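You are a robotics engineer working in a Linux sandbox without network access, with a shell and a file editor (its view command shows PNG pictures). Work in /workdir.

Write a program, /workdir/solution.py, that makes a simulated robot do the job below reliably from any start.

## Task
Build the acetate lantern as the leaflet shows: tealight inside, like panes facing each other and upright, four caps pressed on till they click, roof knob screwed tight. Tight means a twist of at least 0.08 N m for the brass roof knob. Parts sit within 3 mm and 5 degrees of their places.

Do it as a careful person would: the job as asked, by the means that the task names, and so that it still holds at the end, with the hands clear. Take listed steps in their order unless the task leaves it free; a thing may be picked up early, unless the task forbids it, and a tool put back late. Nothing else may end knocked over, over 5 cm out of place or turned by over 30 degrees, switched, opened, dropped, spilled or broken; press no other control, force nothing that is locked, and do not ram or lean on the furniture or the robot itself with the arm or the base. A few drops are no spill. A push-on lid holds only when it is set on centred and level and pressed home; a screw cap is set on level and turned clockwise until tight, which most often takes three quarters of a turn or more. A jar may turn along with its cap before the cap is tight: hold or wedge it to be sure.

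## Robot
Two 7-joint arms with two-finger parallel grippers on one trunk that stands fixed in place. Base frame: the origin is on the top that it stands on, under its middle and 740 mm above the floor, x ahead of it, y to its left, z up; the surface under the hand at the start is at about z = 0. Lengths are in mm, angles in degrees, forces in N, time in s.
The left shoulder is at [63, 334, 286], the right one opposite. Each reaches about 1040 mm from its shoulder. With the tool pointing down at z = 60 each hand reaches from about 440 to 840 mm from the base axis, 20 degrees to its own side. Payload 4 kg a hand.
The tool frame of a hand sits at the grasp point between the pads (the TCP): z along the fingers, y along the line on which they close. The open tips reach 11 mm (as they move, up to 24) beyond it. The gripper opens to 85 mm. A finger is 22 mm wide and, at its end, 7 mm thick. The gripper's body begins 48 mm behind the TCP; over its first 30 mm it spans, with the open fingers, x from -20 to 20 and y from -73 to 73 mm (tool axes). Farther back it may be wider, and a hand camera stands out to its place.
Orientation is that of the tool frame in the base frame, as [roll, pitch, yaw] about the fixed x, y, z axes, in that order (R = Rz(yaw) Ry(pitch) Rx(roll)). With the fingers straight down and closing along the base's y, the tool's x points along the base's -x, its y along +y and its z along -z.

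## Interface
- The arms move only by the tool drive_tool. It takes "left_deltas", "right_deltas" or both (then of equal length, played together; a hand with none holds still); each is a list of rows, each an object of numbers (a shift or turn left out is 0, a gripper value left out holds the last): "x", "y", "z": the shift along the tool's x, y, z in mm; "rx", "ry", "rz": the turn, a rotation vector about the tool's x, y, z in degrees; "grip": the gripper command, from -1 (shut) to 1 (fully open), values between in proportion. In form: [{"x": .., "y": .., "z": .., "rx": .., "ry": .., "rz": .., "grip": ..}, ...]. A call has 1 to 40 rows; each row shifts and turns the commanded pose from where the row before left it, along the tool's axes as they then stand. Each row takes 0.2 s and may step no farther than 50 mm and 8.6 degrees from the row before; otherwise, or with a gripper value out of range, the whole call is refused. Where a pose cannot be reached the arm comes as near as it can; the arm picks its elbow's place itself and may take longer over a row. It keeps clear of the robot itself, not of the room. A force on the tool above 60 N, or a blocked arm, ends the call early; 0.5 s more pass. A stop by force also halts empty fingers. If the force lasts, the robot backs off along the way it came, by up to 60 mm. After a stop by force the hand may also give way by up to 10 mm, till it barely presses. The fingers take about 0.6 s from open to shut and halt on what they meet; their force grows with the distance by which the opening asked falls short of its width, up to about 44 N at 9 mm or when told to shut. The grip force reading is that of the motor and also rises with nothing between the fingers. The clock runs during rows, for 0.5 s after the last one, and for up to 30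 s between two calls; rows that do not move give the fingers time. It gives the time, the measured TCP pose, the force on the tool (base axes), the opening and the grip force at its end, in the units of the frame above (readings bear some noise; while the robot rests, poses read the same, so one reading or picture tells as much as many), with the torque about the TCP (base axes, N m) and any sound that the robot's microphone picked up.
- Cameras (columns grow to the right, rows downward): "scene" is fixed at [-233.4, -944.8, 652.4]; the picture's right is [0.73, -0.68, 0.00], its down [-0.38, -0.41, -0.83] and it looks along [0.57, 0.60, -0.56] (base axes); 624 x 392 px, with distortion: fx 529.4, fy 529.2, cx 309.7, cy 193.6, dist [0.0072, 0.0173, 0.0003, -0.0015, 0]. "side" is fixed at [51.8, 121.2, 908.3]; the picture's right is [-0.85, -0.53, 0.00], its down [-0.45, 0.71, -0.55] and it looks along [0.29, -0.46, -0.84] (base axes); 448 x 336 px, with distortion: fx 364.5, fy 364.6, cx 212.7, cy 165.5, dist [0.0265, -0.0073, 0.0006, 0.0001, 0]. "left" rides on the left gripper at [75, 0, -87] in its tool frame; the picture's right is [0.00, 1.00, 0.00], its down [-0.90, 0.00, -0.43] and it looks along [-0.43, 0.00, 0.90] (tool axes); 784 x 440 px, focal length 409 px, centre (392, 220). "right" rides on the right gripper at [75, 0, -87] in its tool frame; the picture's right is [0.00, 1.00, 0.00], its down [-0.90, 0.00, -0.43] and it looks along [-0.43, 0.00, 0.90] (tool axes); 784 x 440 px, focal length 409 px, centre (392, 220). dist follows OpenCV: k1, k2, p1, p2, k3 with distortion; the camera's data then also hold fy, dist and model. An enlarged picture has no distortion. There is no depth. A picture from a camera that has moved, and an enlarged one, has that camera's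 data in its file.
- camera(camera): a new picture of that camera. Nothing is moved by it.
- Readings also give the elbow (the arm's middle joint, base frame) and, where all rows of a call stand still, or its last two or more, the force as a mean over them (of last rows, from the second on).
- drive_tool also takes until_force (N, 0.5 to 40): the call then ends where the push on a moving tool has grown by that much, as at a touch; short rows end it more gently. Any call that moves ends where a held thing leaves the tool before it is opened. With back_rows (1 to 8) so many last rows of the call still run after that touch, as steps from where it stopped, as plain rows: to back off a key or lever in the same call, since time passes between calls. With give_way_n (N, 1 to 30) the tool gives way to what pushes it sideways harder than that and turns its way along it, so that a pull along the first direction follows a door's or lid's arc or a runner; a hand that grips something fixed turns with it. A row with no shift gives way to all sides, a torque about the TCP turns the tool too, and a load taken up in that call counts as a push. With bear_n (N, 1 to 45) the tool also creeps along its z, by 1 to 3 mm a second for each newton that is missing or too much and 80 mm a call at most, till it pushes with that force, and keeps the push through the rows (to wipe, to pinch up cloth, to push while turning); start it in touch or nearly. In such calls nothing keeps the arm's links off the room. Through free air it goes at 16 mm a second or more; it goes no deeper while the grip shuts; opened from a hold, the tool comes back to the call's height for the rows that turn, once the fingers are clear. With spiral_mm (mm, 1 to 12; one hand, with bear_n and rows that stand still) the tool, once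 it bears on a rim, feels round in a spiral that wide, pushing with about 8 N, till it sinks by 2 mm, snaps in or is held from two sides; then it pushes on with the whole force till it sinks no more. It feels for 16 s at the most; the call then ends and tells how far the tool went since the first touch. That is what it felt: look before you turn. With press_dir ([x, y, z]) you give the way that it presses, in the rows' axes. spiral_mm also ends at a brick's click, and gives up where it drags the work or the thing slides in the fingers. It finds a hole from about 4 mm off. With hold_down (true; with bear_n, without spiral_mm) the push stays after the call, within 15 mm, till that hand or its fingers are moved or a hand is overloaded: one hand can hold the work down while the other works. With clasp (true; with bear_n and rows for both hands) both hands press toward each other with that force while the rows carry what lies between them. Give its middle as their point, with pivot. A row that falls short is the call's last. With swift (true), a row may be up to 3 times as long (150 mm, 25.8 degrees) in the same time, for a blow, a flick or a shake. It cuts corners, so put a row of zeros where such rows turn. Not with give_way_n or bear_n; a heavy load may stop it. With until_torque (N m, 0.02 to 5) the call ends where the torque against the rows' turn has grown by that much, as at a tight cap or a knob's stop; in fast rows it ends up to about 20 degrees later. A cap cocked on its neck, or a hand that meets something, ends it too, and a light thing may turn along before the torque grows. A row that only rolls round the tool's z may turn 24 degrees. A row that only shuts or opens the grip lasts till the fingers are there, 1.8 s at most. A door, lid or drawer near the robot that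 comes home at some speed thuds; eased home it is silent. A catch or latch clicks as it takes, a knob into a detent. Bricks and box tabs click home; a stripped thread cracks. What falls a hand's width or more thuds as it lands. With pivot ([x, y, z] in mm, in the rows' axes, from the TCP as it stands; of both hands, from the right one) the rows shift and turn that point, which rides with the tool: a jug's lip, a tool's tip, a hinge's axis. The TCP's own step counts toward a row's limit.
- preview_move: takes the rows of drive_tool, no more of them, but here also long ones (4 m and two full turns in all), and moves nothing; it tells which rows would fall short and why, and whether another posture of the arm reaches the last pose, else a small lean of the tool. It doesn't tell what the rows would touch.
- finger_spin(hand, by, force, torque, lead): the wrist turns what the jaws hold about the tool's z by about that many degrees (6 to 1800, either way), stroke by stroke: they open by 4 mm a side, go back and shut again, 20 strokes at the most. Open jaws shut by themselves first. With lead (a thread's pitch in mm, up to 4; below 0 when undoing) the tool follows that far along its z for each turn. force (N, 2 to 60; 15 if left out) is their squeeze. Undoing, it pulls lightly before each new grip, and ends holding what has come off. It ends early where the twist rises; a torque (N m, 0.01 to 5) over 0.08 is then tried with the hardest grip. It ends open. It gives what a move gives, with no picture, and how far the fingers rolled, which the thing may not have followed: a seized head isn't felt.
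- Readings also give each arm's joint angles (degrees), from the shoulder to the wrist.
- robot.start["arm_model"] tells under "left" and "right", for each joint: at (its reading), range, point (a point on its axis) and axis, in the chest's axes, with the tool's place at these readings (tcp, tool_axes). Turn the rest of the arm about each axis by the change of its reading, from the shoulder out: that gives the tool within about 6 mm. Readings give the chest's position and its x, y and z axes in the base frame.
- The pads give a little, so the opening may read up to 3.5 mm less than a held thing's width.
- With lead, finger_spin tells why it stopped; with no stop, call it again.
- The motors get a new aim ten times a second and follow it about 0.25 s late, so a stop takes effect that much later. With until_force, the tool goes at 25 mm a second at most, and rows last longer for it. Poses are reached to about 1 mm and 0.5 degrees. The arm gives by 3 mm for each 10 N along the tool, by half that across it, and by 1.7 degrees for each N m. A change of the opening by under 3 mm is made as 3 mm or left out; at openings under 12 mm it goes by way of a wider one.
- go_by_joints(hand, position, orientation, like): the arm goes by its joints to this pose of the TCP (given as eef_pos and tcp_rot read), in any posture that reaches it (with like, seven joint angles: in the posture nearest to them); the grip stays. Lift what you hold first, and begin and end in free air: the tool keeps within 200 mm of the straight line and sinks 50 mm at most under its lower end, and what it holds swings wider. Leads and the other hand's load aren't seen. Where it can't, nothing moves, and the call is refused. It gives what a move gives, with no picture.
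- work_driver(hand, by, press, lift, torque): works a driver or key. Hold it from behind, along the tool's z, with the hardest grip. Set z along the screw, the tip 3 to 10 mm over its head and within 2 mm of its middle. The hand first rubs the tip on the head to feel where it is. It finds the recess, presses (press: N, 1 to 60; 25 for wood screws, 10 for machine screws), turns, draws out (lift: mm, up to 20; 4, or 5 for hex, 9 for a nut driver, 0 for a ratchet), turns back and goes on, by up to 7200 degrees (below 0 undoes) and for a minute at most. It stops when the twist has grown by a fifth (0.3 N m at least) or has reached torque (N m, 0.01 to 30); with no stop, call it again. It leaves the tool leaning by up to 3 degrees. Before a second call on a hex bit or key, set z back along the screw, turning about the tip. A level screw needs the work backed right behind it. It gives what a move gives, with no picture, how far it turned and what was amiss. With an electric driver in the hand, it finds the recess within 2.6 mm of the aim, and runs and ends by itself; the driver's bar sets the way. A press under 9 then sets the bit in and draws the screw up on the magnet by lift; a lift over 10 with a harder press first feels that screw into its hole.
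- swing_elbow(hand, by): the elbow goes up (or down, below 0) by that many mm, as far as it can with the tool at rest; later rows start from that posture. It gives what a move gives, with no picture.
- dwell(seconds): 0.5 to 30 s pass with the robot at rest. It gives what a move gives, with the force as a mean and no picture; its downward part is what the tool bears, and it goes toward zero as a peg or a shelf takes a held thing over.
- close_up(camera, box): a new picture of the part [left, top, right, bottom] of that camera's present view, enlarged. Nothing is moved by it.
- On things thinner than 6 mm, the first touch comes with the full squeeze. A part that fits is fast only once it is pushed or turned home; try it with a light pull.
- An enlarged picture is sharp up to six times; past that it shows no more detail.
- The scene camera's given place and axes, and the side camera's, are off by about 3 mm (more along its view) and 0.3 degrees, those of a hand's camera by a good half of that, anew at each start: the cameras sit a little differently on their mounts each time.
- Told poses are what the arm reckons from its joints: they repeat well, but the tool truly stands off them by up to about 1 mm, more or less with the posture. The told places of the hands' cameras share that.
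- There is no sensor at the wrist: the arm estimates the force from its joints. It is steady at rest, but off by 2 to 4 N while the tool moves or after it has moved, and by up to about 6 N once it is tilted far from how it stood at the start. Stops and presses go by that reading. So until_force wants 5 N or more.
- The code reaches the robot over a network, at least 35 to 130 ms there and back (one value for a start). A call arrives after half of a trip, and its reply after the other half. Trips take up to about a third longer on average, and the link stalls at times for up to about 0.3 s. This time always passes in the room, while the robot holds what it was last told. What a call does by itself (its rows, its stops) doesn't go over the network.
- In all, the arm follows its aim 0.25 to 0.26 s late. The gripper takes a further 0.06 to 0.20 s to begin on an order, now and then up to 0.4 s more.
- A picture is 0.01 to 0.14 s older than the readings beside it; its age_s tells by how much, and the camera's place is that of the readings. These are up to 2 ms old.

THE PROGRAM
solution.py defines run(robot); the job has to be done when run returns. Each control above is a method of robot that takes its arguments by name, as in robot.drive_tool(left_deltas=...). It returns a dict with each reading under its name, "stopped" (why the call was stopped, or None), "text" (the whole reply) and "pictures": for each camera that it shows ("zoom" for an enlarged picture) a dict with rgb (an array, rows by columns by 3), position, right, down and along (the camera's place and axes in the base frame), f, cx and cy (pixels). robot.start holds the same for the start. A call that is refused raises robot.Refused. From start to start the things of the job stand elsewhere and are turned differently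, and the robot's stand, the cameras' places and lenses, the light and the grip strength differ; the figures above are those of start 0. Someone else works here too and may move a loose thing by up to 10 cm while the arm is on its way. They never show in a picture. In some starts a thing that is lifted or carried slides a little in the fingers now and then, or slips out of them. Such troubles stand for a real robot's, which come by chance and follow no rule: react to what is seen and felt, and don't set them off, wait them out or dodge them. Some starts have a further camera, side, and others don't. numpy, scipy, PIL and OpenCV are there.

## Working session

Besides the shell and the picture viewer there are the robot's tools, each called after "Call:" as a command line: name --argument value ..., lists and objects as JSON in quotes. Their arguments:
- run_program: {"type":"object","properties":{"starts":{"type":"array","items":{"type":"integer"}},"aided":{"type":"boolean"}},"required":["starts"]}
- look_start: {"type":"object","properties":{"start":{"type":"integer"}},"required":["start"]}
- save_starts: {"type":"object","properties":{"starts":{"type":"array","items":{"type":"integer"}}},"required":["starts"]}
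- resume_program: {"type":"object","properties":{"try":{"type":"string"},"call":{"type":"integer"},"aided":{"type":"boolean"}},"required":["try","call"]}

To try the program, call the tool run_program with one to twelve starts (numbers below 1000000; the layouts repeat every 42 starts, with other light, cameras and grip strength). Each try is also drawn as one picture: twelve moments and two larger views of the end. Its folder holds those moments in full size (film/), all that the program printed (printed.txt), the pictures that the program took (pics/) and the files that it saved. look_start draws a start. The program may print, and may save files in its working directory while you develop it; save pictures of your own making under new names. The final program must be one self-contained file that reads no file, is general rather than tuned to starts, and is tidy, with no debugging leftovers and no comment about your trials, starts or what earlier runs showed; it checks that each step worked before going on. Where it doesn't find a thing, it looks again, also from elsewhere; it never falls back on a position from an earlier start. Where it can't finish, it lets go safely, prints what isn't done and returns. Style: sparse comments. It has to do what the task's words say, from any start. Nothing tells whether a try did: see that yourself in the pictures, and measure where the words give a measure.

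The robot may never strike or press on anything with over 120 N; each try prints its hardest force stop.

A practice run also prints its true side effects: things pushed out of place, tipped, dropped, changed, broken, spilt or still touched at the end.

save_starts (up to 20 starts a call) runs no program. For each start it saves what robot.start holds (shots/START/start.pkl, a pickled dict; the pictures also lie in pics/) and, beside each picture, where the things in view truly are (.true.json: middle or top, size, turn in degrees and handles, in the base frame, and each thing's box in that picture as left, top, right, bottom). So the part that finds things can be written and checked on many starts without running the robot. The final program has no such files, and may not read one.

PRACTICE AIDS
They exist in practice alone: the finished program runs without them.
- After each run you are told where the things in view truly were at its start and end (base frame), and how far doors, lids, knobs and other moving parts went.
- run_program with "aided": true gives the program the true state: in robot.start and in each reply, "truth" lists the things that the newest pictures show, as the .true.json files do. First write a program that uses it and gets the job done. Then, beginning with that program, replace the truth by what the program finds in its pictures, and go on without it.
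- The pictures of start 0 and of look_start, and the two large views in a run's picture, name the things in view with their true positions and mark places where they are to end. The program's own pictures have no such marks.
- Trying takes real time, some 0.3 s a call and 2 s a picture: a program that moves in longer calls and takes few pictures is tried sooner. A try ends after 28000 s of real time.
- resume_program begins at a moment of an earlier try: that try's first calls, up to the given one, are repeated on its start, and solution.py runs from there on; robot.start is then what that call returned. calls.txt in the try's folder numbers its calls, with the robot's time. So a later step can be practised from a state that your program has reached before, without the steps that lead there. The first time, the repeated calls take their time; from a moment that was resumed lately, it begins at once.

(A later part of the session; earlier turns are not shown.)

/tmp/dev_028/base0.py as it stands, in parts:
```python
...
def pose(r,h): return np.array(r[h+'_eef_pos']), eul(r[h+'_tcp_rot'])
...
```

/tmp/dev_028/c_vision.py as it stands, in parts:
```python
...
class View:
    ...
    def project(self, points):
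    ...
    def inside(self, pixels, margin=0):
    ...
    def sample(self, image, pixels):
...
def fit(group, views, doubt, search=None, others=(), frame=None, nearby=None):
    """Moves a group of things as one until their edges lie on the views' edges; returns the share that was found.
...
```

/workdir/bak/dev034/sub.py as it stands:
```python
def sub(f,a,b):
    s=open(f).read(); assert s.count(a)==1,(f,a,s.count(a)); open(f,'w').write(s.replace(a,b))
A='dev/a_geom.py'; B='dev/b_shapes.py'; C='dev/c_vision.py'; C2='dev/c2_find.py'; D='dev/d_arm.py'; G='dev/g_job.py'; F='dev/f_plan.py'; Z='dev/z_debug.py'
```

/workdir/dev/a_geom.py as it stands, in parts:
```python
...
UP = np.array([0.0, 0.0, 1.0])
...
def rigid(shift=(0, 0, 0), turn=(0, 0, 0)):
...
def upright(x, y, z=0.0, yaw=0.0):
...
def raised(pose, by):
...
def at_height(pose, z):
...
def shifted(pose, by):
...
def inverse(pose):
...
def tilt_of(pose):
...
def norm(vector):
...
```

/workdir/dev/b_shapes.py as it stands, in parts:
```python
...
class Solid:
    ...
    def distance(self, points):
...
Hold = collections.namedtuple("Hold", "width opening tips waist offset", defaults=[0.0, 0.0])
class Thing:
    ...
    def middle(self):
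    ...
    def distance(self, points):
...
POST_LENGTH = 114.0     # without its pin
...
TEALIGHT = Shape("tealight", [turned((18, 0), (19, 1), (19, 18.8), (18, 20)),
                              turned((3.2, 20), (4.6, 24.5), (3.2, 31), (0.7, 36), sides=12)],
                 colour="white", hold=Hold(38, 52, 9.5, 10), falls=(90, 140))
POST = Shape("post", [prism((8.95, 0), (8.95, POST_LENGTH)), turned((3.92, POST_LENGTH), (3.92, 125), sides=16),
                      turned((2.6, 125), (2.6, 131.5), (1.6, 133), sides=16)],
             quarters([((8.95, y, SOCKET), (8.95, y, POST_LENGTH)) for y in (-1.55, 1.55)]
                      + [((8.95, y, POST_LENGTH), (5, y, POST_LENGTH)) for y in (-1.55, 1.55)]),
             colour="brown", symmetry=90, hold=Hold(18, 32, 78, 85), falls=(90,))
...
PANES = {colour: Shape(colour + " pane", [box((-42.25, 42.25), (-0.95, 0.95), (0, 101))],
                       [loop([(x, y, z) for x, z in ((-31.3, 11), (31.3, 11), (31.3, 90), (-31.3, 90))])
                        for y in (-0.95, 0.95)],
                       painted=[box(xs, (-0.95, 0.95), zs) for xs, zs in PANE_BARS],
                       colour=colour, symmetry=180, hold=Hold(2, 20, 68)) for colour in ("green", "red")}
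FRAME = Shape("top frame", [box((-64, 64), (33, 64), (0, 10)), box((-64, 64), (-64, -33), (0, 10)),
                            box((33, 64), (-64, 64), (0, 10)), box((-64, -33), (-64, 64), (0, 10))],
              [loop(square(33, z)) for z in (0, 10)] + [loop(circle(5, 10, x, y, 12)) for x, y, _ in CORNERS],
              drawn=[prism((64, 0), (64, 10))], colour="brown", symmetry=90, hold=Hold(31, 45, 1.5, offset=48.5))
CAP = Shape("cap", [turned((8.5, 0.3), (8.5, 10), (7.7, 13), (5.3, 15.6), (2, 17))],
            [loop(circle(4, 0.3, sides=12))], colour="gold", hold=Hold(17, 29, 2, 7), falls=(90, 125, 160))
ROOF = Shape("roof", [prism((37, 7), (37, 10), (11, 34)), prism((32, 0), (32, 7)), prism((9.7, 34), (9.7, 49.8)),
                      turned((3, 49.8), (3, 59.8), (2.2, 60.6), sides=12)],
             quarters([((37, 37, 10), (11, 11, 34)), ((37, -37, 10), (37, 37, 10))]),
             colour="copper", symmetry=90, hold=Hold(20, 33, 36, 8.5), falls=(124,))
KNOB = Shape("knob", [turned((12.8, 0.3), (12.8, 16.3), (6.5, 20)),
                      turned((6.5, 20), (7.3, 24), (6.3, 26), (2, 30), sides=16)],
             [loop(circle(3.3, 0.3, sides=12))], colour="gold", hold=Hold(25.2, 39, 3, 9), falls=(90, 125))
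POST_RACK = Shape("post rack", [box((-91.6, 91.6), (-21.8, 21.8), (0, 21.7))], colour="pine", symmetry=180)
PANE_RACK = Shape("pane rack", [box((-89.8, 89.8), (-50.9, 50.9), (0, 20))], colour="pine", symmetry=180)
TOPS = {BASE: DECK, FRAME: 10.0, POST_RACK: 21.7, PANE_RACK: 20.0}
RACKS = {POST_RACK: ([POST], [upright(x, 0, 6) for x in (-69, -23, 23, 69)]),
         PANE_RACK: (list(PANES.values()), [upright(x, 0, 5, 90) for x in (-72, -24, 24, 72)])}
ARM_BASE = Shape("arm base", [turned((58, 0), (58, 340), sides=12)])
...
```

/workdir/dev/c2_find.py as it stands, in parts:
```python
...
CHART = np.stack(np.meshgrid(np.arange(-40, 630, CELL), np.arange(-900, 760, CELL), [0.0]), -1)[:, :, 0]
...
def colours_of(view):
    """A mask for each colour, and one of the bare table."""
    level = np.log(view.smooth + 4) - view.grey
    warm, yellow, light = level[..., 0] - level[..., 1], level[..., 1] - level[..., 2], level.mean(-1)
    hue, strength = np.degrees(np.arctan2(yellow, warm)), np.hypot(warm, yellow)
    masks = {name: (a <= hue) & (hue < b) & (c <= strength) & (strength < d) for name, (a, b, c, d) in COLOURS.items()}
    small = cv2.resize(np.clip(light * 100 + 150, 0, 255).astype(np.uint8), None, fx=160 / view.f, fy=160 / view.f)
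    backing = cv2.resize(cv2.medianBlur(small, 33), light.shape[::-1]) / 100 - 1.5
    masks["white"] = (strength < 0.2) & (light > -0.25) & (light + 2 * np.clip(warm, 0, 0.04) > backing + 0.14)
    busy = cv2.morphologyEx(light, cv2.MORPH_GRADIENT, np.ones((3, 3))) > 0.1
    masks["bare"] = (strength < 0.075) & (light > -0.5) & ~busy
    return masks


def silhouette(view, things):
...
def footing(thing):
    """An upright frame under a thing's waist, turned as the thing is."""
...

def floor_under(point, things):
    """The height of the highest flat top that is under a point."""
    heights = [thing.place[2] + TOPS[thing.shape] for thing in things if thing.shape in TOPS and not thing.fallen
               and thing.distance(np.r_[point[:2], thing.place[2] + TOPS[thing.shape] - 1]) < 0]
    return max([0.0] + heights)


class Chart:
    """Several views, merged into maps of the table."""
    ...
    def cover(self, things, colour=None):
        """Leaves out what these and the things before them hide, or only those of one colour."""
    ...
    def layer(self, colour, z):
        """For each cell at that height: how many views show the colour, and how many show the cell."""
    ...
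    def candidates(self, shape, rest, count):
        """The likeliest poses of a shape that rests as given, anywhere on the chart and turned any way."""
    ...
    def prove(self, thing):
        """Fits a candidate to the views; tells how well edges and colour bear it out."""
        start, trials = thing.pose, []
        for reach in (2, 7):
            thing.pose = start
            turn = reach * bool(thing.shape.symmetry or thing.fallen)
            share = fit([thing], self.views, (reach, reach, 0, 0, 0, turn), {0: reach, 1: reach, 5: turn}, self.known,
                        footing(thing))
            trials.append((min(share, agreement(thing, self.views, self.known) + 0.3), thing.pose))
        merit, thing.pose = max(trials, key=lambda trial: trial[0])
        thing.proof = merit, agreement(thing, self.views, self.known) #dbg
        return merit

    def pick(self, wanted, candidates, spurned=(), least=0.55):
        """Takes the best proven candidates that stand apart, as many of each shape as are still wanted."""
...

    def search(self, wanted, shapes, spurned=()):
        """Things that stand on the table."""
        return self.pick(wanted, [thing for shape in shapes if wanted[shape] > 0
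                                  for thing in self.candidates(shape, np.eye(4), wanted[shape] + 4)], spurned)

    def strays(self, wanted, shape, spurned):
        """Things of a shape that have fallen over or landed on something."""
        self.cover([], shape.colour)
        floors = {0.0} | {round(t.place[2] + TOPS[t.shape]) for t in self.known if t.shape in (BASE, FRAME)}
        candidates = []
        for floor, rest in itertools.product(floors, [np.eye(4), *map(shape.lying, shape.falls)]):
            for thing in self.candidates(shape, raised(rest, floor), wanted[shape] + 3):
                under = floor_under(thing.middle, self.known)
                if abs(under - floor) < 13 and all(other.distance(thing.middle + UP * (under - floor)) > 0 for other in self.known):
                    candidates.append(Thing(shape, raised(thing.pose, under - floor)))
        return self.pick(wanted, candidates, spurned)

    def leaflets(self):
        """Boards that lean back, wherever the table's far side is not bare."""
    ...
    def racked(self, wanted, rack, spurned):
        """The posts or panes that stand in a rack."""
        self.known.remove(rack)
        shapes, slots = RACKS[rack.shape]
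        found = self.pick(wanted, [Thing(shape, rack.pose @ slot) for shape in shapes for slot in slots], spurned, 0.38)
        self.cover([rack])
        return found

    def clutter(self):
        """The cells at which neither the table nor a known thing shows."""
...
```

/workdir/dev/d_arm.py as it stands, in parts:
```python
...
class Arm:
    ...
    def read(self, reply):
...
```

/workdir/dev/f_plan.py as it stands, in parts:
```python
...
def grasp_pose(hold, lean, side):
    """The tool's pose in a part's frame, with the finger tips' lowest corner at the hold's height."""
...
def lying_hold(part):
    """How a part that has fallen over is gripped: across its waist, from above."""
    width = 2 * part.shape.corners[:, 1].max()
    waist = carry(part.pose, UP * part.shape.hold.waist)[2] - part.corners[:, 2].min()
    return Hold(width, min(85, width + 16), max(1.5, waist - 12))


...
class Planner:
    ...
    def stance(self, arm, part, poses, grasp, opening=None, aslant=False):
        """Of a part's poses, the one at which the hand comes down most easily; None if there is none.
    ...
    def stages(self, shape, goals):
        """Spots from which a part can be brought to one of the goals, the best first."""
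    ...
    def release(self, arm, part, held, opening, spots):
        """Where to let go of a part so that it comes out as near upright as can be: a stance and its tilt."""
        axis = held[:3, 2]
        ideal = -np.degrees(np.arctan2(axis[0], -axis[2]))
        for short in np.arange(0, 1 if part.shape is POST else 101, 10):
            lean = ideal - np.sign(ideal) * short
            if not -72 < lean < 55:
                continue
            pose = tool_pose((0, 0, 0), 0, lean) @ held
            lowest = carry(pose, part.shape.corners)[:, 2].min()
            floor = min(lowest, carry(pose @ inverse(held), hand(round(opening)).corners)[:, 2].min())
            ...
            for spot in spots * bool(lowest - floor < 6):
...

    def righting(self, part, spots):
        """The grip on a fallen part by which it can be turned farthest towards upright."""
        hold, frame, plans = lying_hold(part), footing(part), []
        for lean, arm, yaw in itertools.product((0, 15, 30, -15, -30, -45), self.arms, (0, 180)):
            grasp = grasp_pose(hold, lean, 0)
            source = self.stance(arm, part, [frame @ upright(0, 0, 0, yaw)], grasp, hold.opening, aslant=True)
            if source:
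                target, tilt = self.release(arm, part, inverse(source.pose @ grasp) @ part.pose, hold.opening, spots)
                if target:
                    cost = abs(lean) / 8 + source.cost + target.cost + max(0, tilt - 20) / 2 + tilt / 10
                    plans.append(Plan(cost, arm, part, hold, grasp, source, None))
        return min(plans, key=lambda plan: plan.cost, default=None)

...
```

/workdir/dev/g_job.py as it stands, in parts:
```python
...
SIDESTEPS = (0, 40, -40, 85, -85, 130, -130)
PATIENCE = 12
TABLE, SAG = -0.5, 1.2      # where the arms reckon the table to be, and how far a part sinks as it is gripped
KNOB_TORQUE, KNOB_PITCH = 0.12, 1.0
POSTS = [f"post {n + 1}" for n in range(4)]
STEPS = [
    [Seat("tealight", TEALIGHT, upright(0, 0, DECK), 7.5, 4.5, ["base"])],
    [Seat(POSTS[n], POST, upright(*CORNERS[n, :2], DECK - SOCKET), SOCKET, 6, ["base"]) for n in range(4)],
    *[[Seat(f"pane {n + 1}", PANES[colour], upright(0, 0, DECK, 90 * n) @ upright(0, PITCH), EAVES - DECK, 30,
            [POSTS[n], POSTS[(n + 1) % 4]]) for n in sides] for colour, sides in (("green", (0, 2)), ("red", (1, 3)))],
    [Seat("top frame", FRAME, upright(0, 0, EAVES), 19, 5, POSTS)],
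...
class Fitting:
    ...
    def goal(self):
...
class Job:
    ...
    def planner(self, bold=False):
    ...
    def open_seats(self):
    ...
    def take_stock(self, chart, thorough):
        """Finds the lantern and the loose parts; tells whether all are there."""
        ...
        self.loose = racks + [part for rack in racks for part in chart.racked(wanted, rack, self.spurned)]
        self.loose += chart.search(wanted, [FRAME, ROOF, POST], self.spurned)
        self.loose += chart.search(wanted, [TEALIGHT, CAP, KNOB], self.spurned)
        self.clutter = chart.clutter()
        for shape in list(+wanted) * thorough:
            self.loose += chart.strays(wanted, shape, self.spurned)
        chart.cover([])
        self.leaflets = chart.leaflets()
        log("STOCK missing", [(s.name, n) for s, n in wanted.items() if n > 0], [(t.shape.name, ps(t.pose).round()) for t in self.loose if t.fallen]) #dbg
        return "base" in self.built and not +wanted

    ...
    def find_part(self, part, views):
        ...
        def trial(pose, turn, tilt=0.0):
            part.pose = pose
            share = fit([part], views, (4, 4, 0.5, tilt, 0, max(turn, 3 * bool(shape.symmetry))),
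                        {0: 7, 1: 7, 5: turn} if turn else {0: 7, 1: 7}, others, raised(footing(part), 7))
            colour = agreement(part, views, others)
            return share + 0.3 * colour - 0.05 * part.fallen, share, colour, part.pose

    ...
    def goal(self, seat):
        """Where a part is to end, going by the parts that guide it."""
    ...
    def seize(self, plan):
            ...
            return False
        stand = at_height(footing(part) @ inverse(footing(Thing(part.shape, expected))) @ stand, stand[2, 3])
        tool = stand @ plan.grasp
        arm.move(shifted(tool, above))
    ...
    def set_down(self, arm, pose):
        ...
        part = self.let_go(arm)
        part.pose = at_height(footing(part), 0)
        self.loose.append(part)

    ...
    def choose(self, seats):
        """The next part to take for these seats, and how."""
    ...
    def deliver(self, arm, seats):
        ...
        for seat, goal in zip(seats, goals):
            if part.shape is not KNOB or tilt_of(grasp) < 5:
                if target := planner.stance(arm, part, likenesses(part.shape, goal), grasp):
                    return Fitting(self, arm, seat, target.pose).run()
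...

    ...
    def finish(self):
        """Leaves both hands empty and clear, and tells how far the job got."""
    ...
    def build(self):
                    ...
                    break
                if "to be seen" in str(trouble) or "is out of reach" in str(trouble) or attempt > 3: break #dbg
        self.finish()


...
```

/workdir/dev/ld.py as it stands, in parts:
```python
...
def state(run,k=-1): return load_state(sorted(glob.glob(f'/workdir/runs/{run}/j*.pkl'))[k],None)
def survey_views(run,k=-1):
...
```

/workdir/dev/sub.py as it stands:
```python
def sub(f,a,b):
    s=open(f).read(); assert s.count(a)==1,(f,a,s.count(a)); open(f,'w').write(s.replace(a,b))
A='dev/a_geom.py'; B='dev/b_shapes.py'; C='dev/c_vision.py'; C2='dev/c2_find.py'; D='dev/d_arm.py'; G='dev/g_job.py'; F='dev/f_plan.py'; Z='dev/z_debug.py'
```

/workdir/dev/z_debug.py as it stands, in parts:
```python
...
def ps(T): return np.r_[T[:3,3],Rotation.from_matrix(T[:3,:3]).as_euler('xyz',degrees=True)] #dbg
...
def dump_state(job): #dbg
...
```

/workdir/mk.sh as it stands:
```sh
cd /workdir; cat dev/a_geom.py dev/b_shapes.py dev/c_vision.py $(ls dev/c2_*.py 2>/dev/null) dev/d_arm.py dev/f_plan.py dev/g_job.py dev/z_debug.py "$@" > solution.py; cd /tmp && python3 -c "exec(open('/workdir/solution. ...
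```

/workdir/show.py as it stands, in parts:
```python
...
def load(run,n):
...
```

View /tmp/m.png

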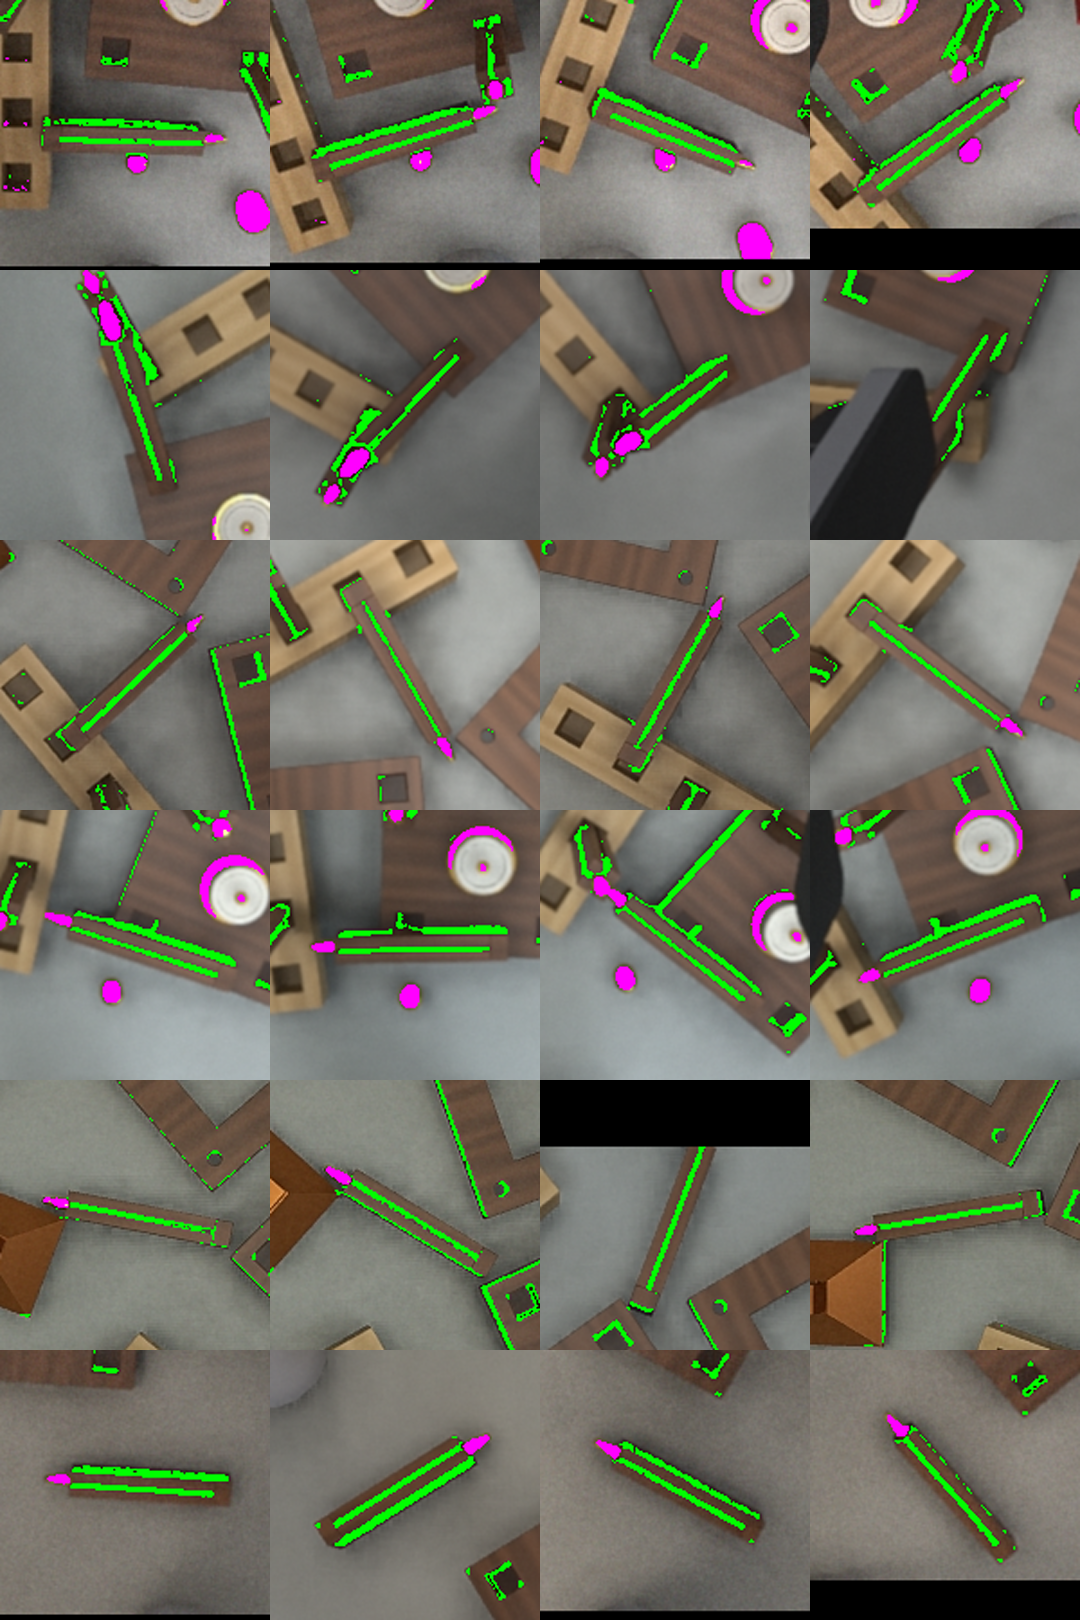

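```bash
cd /workdir; cp -r dev bak/dev036; cat > /tmp/e.py <<'EOF'
exec(open('dev/sub.py').read())
sub(C2,'''    masks["bare"] = (strength < 0.075) & (light > -0.5) & ~busy
''','''    masks["bare"] = (strength < 0.075) & (light > -0.5) & ~busy
    masks["groove"] = masks["brown"] & (cv2.morphologyEx(light, cv2.MORPH_BLACKHAT, np.ones((7, 7))) > 0.2)
''')
sub(C2,'''def floor_under(point, things):''','''def fit_toppled(post, views, reach, others):
    """Fits a post that may lie at any slope, height and roll."""
    return fit([post], views, (reach, reach, reach, 2, 2, 12), {0: reach, 1: reach, 2: reach}, others,
               post.pose @ upright(0, 0, POST.height / 2))


def floor_under(point, things):''')
sub(C2,'''            share = fit([thing], self.views, (reach, reach, 0, 0, 0, turn), {0: reach, 1: reach, 5: turn}, self.known,
                        footing(thing))
''','''            if thing.shape is POST and thing.fallen:
                share = fit_toppled(thing, self.views, reach, self.known)
            else:
                share = fit([thing], self.views, (reach, reach, 0, 0, 0, turn), {0: reach, 1: reach, 5: turn},
                            self.known, footing(thing))
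''')
sub(C2,'''    def search(self, wanted, shapes, spurned=()):
        """Things that stand on the table."""
        return self.pick(wanted, [thing for shape in shapes if wanted[shape] > 0
                                  for thing in self.candidates(shape, np.eye(4), wanted[shape] + 4)], spurned)
''','''    def search(self, wanted, shapes, spurned=(), least=0.55):
        """Things that stand on the table."""
        return self.pick(wanted, [thing for shape in shapes if wanted[shape] > 0
                                  for thing in self.candidates(shape, np.eye(4), wanted[shape] + 4)], spurned, least)

    def pins(self):
        """The places of brass spots that belong to no known thing."""
        self.cover([], "gold")
        heights = np.arange(5.0, 140, 5)
        counts = np.array([cv2.blur(self.layer("gold", z), (3, 3)) for z in heights])
        shares = counts[..., 0] / (counts[..., 1] + 0.8)
        levels, rows, columns = np.nonzero(shares > 0.35)
        places = (CHART[rows, columns] + np.outer(heights[levels], UP))[np.argsort(-shares[levels, rows, columns])]
        for thing in self.known:
            places = places[thing.distance(places) > 3]
        for _ in range(60):
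            if len(places):
                yield places[0]
                places = places[norm((places - places[0]) * (1, 1, 0.4)) > 8]

    def toppled_posts(self):
        """Posts that lie or lean anyhow: each leads away from a brass pin along a dark groove."""
        turns = Rotation.from_euler("ZY", list(itertools.product(range(0, 360, 2), range(6, 150, 3))), degrees=True)
        pin = UP * (POST_LENGTH + 8)
        grooves = np.stack([turns.apply((-8.5, 0, z) - pin) for z in range(16, 112, 13)], 1)
        images = [np.dstack([cv2.GaussianBlur(np.float32(colours_of(view)["groove"]), (0, 0), 1.5),
                             np.float32(silhouette(view, view.nearby) == 0)]) for view in self.views]
        finds = []
        for place in self.pins():
            counts = np.zeros((*grooves.shape[:2], 2))
            for view, image in zip(self.views, images):
                if view.inside(view.project(place), -100):
                    pixels = view.project(place + grooves)
                    counts += view.sample(image, pixels) * view.inside(pixels)[..., None]
            scores = np.sqrt(counts[..., 0] / (counts[..., 1] + 0.8)).mean(1) * (place[2] + grooves[:, 0, 2] > 8)
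            post = Thing(POST, rigid(place, turns[scores.argmax()].as_rotvec(degrees=True)) @ rigid(-pin))
            if all(other.distance(post.middle) > 0 for other in self.known):
                finds.append((scores.max(), post))
        log("   toppled", [(round(s, 2), ps(p.pose).round()) for s, p in sorted(finds, key=lambda find: -find[0])[:6]]) #dbg
        return [post for _, post in sorted(finds, key=lambda find: -find[0])[:6]]
''')
sub(C2,'''        self.cover([], shape.colour)
        floors''','''        candidates = self.toppled_posts() if shape is POST else []
        self.cover([], shape.colour)
        floors''')
sub(C2,'''        candidates = []
        for floor, rest''','''        for floor, rest''')
sub(G,'''[FRAME, ROOF, POST], self.spurned)''','''[FRAME, ROOF, POST], self.spurned, SURE)''')
sub(G,'''[TEALIGHT, CAP, KNOB], self.spurned)''','''[TEALIGHT, CAP, KNOB], self.spurned, SURE)''')
sub(G,'''PATIENCE = 12
''','''PATIENCE = 12
SURE = 0.78             # a find of less merit has to hold its own against all ways in which the part may lie
''')
EOF
python3 /tmp/e.py; cat > dev/t19.py <<'EOF'
exec(open('/workdir/dev/ld.py').read())
import sys
_log=log
def log(*a):
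    if a[0].strip() in('toppled','STOCK missing') or (a[0].strip()=='cand' and a[1]=='post' and len(sys.argv)<3): _log(*a)
for run in sys.argv[1:]:
    job=state(run); V,d=survey_views(run)
    T=eval([l for l in open(f'runs/{run}/log.txt') if l.startswith('TRUTH')][-1][6:])
    T=[t for t in T if t['name']=='lantern post']
    for seat in STEPS[1]:
        if seat.name not in job.built and any(norm(np.array(t['centre'])-job.goal(seat)[:3,3]-UP*66.5)<4 for t in T): job.built[seat.name]=Thing(POST,job.goal(seat))
    t0=time.time(); job.take_stock(Chart(V),True)
    print(run,'time',round(time.time()-t0),'truth',[(t['centre'],t['yaw'],t['tilt']) for t in T if t['tilt']])
    for t in job.loose:
        if t.shape is POST: print('  ',t.middle.round(1),'tilt',round(np.degrees(np.arccos(t.pose[2,2])),1),'roll',round(np.degrees(np.arcsin(t.pose[2,1])),1),np.round(t.proof,2))
    dump_state(job); os.rename(sorted(glob.glob('j*.pkl'))[-1],f'/tmp/{run}.pkl')
EOF
python3 dev/t19.py 037_start0 037_start1 037_start3 037_start4 037_start5 037_start7 2>&1 | cut -c1-420
```

```text
/workdir/dev/t19.py:15: RuntimeWarning: invalid value encountered in arccos
  if t.shape is POST: print('  ',t.middle.round(1),'tilt',round(np.degrees(np.arccos(t.pose[2,2])),1),'roll',round(np.degrees(np.arcsin(t.pose[2,1])),1),np.round(t.proof,2))
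STOCK missing [] []
037_start0 time 18 truth [([205.0, -333.0, 19.0], -97.0, 102)]
   [ 315.3 -251.1   72.5] tilt 0.0 roll -0.0 [0.9  0.75]
   [ 268.7 -253.5   72.5] tilt nan roll -0.0 [0.41 0.11]
   toppled [(np.float64(0.74), array([346.,  73.,  10., -38.,  90.,   0.])), (np.float64(0.42), array([ 515., -154.,  167.,  180.,   33.,  170.])), (np.float64(0.35), array([483.,  44., 130., 180.,  63., 162.])), (np.float64(0.31), array([556., -18.,  37.,   0.,  72.,  74.])), (np.float64(0.3), array([573.,  -5.,  24.,   0.,  60.,  84.])), (np.float64(0.23), array([ 512.,  546.,  170.,  180.,   39., -118.]))]
STOCK missing [] [('post', array([346.,  71.,   8.,  86.,  89., 125.]))]
037_start1 time 48 truth [([398.0, 112.0, 9.0], -51.0, 90)]
   [173.7 156.1  72.5] tilt nan roll 0.0 [0.88 0.76]
   [397.8 112.7   8.4] tilt 89.9 roll 1.0 [0.94 0.92]
   toppled [(np.float64(0.74), array([ 36., 190.,   9.,   0.,  87.,   0.])), (np.float64(0.72), array([ 28., 192.,   4.,   0.,  87.,   0.])), (np.float64(0.69), array([ 34., 192.,   6.,  -0.,  81.,  -4.])), (np.float64(0.47), array([ 544., -191.,  156.,  180.,   42., -116.])), (np.float64(0.43), array([244., -27., 126., 180.,  42., -50.])), (np.float64(0.42), array([ 515., -154.,  167.,  180.,   33.,  170.]))]
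STOCK missing [] [('post', array([ 33., 189.,  11., 104.,  88., 105.]))]
037_start3 time 47 truth [([98.0, 192.0, 9.0], 91.0, 90)]
   [295.8 146.3  72.5] tilt 0.0 roll 0.0 [0.84 0.76]
   [100.  191.1  10. ] tilt 90.5 roll 2.2 [0.88 0.93]
   toppled [(np.float64(0.72), array([218.,  66.,  30.,   0.,  39.,  70.])), (np.float64(0.7), array([218.,  77.,  26.,   0.,  27.,  62.])), (np.float64(0.66), array([214.,  48.,  28.,  -0.,  54.,  76.])), (np.float64(0.65), array([220.,  64.,  43.,  -0.,  48.,  76.])), (np.float64(0.46), array([507., -92., 160., 180.,  39., 162.])), (np.float64(0.39), array([ 503., -136.,  156.,  180.,   42.,  160.]))]
STOCK missing [] [('post', array([214.,  59.,  22.,   4.,  40.,  76.]))]
037_start4 time 48 truth [([241.0, 141.0, 73.0], -90.0, 11), ([228.0, 99.0, 73.0], -17.0, 41)]
   [241.6 131.2  72.5] tilt nan roll 0.0 [0.64 0.37]
   [228.3  99.3  72.7] tilt 40.5 roll 2.8 [0.85 0.91]
   toppled [(np.float64(0.75), array([170., -96.,  10.,  92.,  90.,   0.])), (np.float64(0.74), array([ 284.,  137.,   35., -180.,   78.,   92.])), (np.float64(0.46), array([ 544., -189.,  156.,  180.,   42., -116.])), (np.float64(0.4), array([ 503., -136.,  156.,  180.,   42.,  160.])), (np.float64(0.36), array([ 192., -148.,   35.,  -88.,   90.,    0.])), (np.float64(0.33), array([ 204., -136.,   67., -180.,   75.,
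STOCK missing [] [('post', array([285., 136.,  35., 176.,  76.,  88.])), ('post', array([170., -97.,   8., -97.,  88., 171.]))]
037_start5 time 50 truth [([287.0, 70.0, 20.0], 89.0, 104), ([168.0, -163.0, 9.0], 177.0, 90)]
   [239.1 136.7  72.5] tilt nan roll 0.0 [0.85 0.79]
   [286.6  70.9  19.3] tilt 103.6 roll 0.9 [0.95 0.92]
   [ 167.4 -163.4    7.7] tilt 90.3 roll -2.4 [0.9  0.94]
   toppled [(np.float64(0.68), array([ 250., -360.,   35.,  -92.,   90.,    0.])), (np.float64(0.41), array([ 497., -561.,  156., -180.,   42., -156.])), (np.float64(0.31), array([ 476., -301.,  113.,  180.,   72.,  154.])), (np.float64(0.26), array([ 372., -223.,   40.,  112.,   90.,    0.])), (np.float64(0.26), array([ 553., -382.,   50.,   -0.,   78.,   76.])), (np.float64(0.21), array([ 372., -246.,   13.,    0.,
STOCK missing [] [('post', array([ 247., -358.,   31.,   80.,   82.,  171.]))]
037_start7 time 42 truth [([247.0, -291.0, 35.0], -179.0, 90)]
   [ 355.3 -190.8   72.5] tilt nan roll -0.0 [0.88 0.77]
   [ 263.5 -201.6   72.5] tilt nan roll -0.0 [0.84 0.8 ]
   [ 246.4 -291.7   32.9] tilt 88.6 roll 7.7 [0.95 0.94]
```

```bash
cd /workdir; python3 - <<'EOF'
import glob,re,collections
P=[];Q=[]
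for f in sorted(glob.glob('runs/03[3-7]*/log.txt')):
    L=open(f).read().split('STOCK')[0].split('\n')
    po=[float(l.split()[-2]) for l in L if re.match(r'\s+cand post \[',l) and ' 6.00 ' in l]
    pa=[float(l.split()[-2]) for l in L if re.match(r'\s+cand (green|red) pane',l) and l.endswith('False')]
    if po: P.append(min(po[:4]))
    if pa: Q.append(min(pa[:4]))
print(sorted(P)[:12]); print(sorted(Q)[:12])
F=[]
for f in sorted(glob.glob('runs/03[3-7]*/log.txt')):
    for S in open(f).read().split('STOCK')[1:]:
        F+=[(float(l.split()[-2]),l.split()[1]) for l in S.split('\n') if re.match(r'\s+cand (post|green pane|red pane) \[',l) and re.search(r' [56]\.00 -?0\.00',l) and l.endswith('False')]
print(sorted(x for x in F if .33<x[0]<.8))
EOF
```

```text
[0.76, 0.78, 0.79, 0.8, 0.8, 0.81, 0.81, 0.81, 0.82, 0.82, 0.82, 0.83]
[0.41, 0.51, 0.56, 0.64, 0.66, 0.66, 0.67, 0.68, 0.68, 0.69, 0.7, 0.7]
[(0.34, 'post'), (0.34, 'post'), (0.34, 'post'), (0.34, 'post'), (0.34, 'post'), (0.34, 'post'), (0.35, 'post'), (0.35, 'post'), (0.35, 'post'), (0.35, 'post'), (0.35, 'post'), (0.35, 'post'), (0.36, 'post'), (0.36, 'post'), (0.36, 'post'), (0.36, 'post'), (0.36, 'post'), (0.36, 'post'), (0.36, 'post'), (0.37, 'post'), (0.37, 'post'), (0.37, 'post'), (0.38, 'post'), (0.39, 'post'), (0.39, 'post'), (0.39, 'post'), (0.39, 'post'), (0.39, 'post'), (0.4, 'post'), (0.4, 'post'), (0.4, 'post'), (0.4, 'post'), (0.4, 'post'), (0.41, 'post'), (0.41, 'post'), (0.42, 'post'), (0.42, 'post'), (0.43, 'post'), (0.43, 'post'), (0.43, 'post'), (0.44, 'post'), (0.47, 'post'), (0.5, 'post'), (0.52, 'post'), (0.54, 'post'), (0.54, 'post'), (0.54, 'red'), (0.55, 'red'), (0.56, 'post'), (0.57, 'post'), (0.63, 'green'), (0.66, 'green'), (0.68, 'red'), (0.68, 'red'), (0.69, 'green'), (0.7, 'red'),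 (0.71, 'green'), (0.72, 'red'), (0.73, 'green'), (0.73, 'red'), (0.73, 'red'), (0.76, 'red'), (0.78, 'green'), (0.79, 'post')]
```

```bash
cd /workdir; cat > /tmp/e.py <<'EOF'
exec(open('dev/sub.py').read())
sub(C2,'''    """Fits a post that may lie at any slope, height and roll."""
    return fit([post], views, (reach, reach, reach, 2, 2, 12), {0: reach, 1: reach, 2: reach}, others,
               post.pose @ upright(0, 0, POST.height / 2))
''','''    """Fits a post that may lie at any slope and height; its roll is left out, as the fingers will square it."""
    share = fit([post], views, (reach, reach, reach, 2, 2, 12), {0: reach, 1: reach, 2: reach}, others,
                post.pose @ upright(0, 0, POST.height / 2))
    post.pose = post.pose @ upright(0, 0, 0, np.degrees(np.arctan2(-post.pose[2, 1], -post.pose[2, 0])))
    return share
''')
sub(C2,'''        shapes, slots = RACKS[rack.shape]
        found = self.pick(wanted, [Thing(shape, rack.pose @ slot) for shape in shapes for slot in slots], spurned, 0.38)
''','''        shapes, slots, least = RACKS[rack.shape]
        found = self.pick(wanted, [Thing(shape, rack.pose @ slot) for shape in shapes for slot in slots], spurned, least)
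''')
sub(B,'''RACKS = {POST_RACK: ([POST], [upright(x, 0, 6) for x in (-69, -23, 23, 69)]),
         PANE_RACK: (list(PANES.values()), [upright(x, 0, 5, 90) for x in (-72, -24, 24, 72)])}''','''# what a rack holds, its slots, and the least merit of a find in one
RACKS = {POST_RACK: ([POST], [upright(x, 0, 6) for x in (-69, -23, 23, 69)], 0.6),
         PANE_RACK: (list(PANES.values()), [upright(x, 0, 5, 90) for x in (-72, -24, 24, 72)], 0.38)}''')
sub(G,'''        self.clutter = chart.clutter()
        for shape in list(+wanted) * thorough:
            self.loose += chart.strays(wanted, shape, self.spurned)
        chart.cover([])
        self.leaflets = chart.leaflets()
''','''        for shape in list(+wanted) * thorough:
            self.loose += chart.strays(wanted, shape, self.spurned)
        chart.cover([])
        self.clutter, self.leaflets = chart.clutter(), chart.leaflets()
''')
sub(G,'''            share = fit([part], views, (4, 4, 0.5, tilt, 0, max(turn, 3 * bool(shape.symmetry))),
                        {0: 7, 1: 7, 5: turn} if turn else {0: 7, 1: 7}, others, raised(footing(part), 7))
''','''            if shape is POST and part.fallen:
                share = fit_toppled(part, views, 6, others)
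            else:
                share = fit([part], views, (4, 4, 0.5, tilt, 0, max(turn, 3 * bool(shape.symmetry))),
                            {0: 7, 1: 7, 5: turn} if turn else {0: 7, 1: 7}, others, raised(footing(part), 7))
''')
sub(G,'''        stand = at_height(footing(part) @ inverse(footing(Thing(part.shape, expected))) @ stand, stand[2, 3])
''','''        height = stand[2, 3] + (part.middle - Thing(part.shape, expected).middle)[2] * (part.shape is POST) * part.fallen
        stand = at_height(footing(part) @ inverse(footing(Thing(part.shape, expected))) @ stand, height)
''')
sub(F,'''    return Hold(width, min(85, width + 16), max(1.5, waist - 12))''','''    return Hold(width, min(85, width + 16), max(1.5, waist - (5 if part.shape is POST else 12)))''')
sub(F,'''        for short in np.arange(0, 1 if part.shape is POST else 101, 10):''','''        for short in (0, 90) if part.shape is POST else range(0, 101, 10):''')
sub(F,'''        hold, frame, plans = lying_hold(part), footing(part), []
        for lean, arm, yaw in itertools.product((0, 15, 30, -15, -30, -45), self.arms, (0, 180)):
            grasp = grasp_pose(hold, lean, 0)
            source = self.stance(arm, part, [frame @ upright(0, 0, 0, yaw)], grasp, hold.opening, aslant=True)
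            if source:
                target, tilt = self.release(arm, part, inverse(source.pose @ grasp) @ part.pose, hold.opening, spots)
                if target:
                    cost = abs(lean) / 8 + source.cost + target.cost + max(0, tilt - 20) / 2 + tilt / 10
''','''        hold, plans = lying_hold(part), []
        shifts = (0, 12, -22) if part.shape is POST else (0,)
        for lean, arm, yaw, shift in itertools.product((0, 15, 30, -15, -30, -45), self.arms, (0, 180), shifts):
            stand = footing(part) @ upright(0, 0, 0, yaw)
            grasp = inverse(stand) @ shifted(stand @ grasp_pose(hold, lean, 0), shift * part.pose[:3, 2])
            source = self.stance(arm, part, [stand], grasp, hold.opening, aslant=True)
            if source:
                target, tilt = self.release(arm, part, inverse(stand @ grasp) @ part.pose, hold.opening, spots)
                if target:
                    cost = abs(lean) / 8 + abs(shift) / 15 + source.cost + target.cost + max(0, tilt - 20) / 2 + tilt / 10
''')
sub(G,'''        part.pose = at_height(footing(part), 0)
''','''        if part.shape is not POST or not part.fallen:
            part.pose = at_height(footing(part), 0)
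''')
EOF
python3 /tmp/e.py; cat >> dev/t19.py <<'EOF'
    try:
        t0=time.time(); p=job.choose(job.open_seats()[0]); tg,tl=job.planner().release(p.arm,p.part,inverse(p.source.pose@p.grasp)@p.part.pose,p.hold.opening,job.planner().stages(POST,[job.goal(s) for s in job.open_seats()[0]]))
        print('   plan',p.arm.name,round(p.cost,1),ps(p.grasp).round(),p.source.way.round(1),tl,round(time.time()-t0))
    except Trouble as e: print('   ',e)
EOF
sed -i "s/a\[0\].strip() in('toppled','STOCK missing')/a[0].strip() in('STOCK missing',)/; s/np.arccos(t.pose\[2,2\])/np.arccos(min(1,t.pose[2,2]))/" dev/t19.py
python3 dev/t19.py 037_start0 037_start1 037_start3 037_start4 037_start5 037_start7 2>&1 | cut -c1-220
```

```text
STOCK missing [] [('post', array([ 212., -268.,   30.,  180.,   80.,   84.]))]
037_start0 time 45 truth [([205.0, -333.0, 19.0], -97.0, 102)]
   [ 315.3 -251.1   72.5] tilt 0.0 roll -0.0 [0.9  0.75]
   [ 204.9 -333.4   18.2] tilt 100.4 roll -0.0 [0.91 0.77]
   plan left 52.5 [ 10.  -0.  33. 180. -15.   0.] [0.  0.3 1. ] 90 4
STOCK missing [] [('post', array([346.,  71.,   8.,  -0.,  90.,  39.]))]
037_start1 time 50 truth [([398.0, 112.0, 9.0], -51.0, 90)]
   [173.7 156.1  72.5] tilt 0.0 roll 0.0 [0.88 0.76]
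   [397.8 112.7   8.4] tilt 89.9 roll 0.0 [0.94 0.92]
   plan left 16.0 [ 18.  -0.  30. 180.  30.   0.] [0. 0. 1.] 0 4
STOCK missing [] [('post', array([  33.,  189.,   11., -180.,   89., -178.]))]
037_start3 time 50 truth [([98.0, 192.0, 9.0], 91.0, 90)]
   [295.8 146.3  72.5] tilt 0.0 roll 0.0 [0.84 0.76]
   [100.  191.1  10. ] tilt 90.5 roll 0.0 [0.88 0.93]
   plan right 14.2 [-13.   0.  29. 180. -45.   0.] [0. 0. 1.] 0 4
STOCK missing [] [('post', array([214.,  59.,  22.,   0.,  40.,  71.]))]
037_start4 time 48 truth [([241.0, 141.0, 73.0], -90.0, 11), ([228.0, 99.0, 73.0], -17.0, 41)]
   [241.6 131.2  72.5] tilt 0.0 roll 0.0 [0.64 0.37]
   [228.3  99.3  72.7] tilt 40.5 roll 0.0 [0.85 0.92]
   plan right 8.9 [-14.   0.  73. 180.   0.   0.] [0. 0. 1.] 0 4
STOCK missing [] [('post', array([ 285.,  136.,   35., -180.,   76.,   92.])), ('post', array([ 170.,  -97.,    8., -180.,   90.,   88.]))]
037_start5 time 52 truth [([287.0, 70.0, 20.0], 89.0, 104), ([168.0, -163.0, 9.0], 177.0, 90)]
   [239.1 136.7  72.5] tilt 0.0 roll 0.0 [0.85 0.79]
   [286.6  70.9  19.3] tilt 103.6 roll -0.0 [0.95 0.92]
   [ 167.4 -163.4    7.7] tilt 90.3 roll 0.0 [0.9  0.94]
   plan right 48.7 [  0.   0.  35. 180.   0.   0.] [0. 0. 1.] 90 4
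STOCK missing [] [('post', array([ 247., -358.,   31.,    0.,   89.,   91.]))]
037_start7 time 45 truth [([247.0, -291.0, 35.0], -179.0, 90)]
   [ 355.3 -190.8   72.5] tilt 0.0 roll -0.0 [0.88 0.77]
   [ 263.5 -201.6   72.5] tilt 0.0 roll -0.0 [0.84 0.8 ]
   [ 246.4 -291.7   32.9] tilt 88.6 roll 0.0 [0.95 0.93]
   plan left 49.1 [  0.   0.  30. 180.   0.   0.] [0. 0. 1.] 90 4
```

```bash
cd /workdir; cat > /tmp/e.py <<'EOF'
exec(open('dev/sub.py').read())
sub(G,'''            if part.shape is not KNOB or tilt_of(grasp) < 5:
''','''            if tilt_of(grasp) < (5 if part.shape is KNOB else 65):
''')
sub(G,"or attempt > 3: break #dbg","or attempt > 7: break #dbg")
EOF
python3 /tmp/e.py; cp script.txt dev/script_postdata.txt; cat > script.txt <<'EOF'
class Enough(Exception): pass
_adv=Job.advance
def adv(self,seats):
    if seats[0].shape in PANES.values(): raise Enough
    _adv(self,seats)
Job.advance=adv
left=[2,int(rng.integers(0,3))]
def when(arm):
    if arm.load.shape is POST and not arm.load.fallen and arm.load.place[2]>3:
        left[1]-=1
        if left[1]<0 and left[0]>0:
            left[0]-=1; return rng.uniform(2.2,4.5)
_inject['when']=when
job=Job(robot)
try: job.build()
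except Enough: job.finish()
EOF
sh mk.sh
```

```text
(no output)
```

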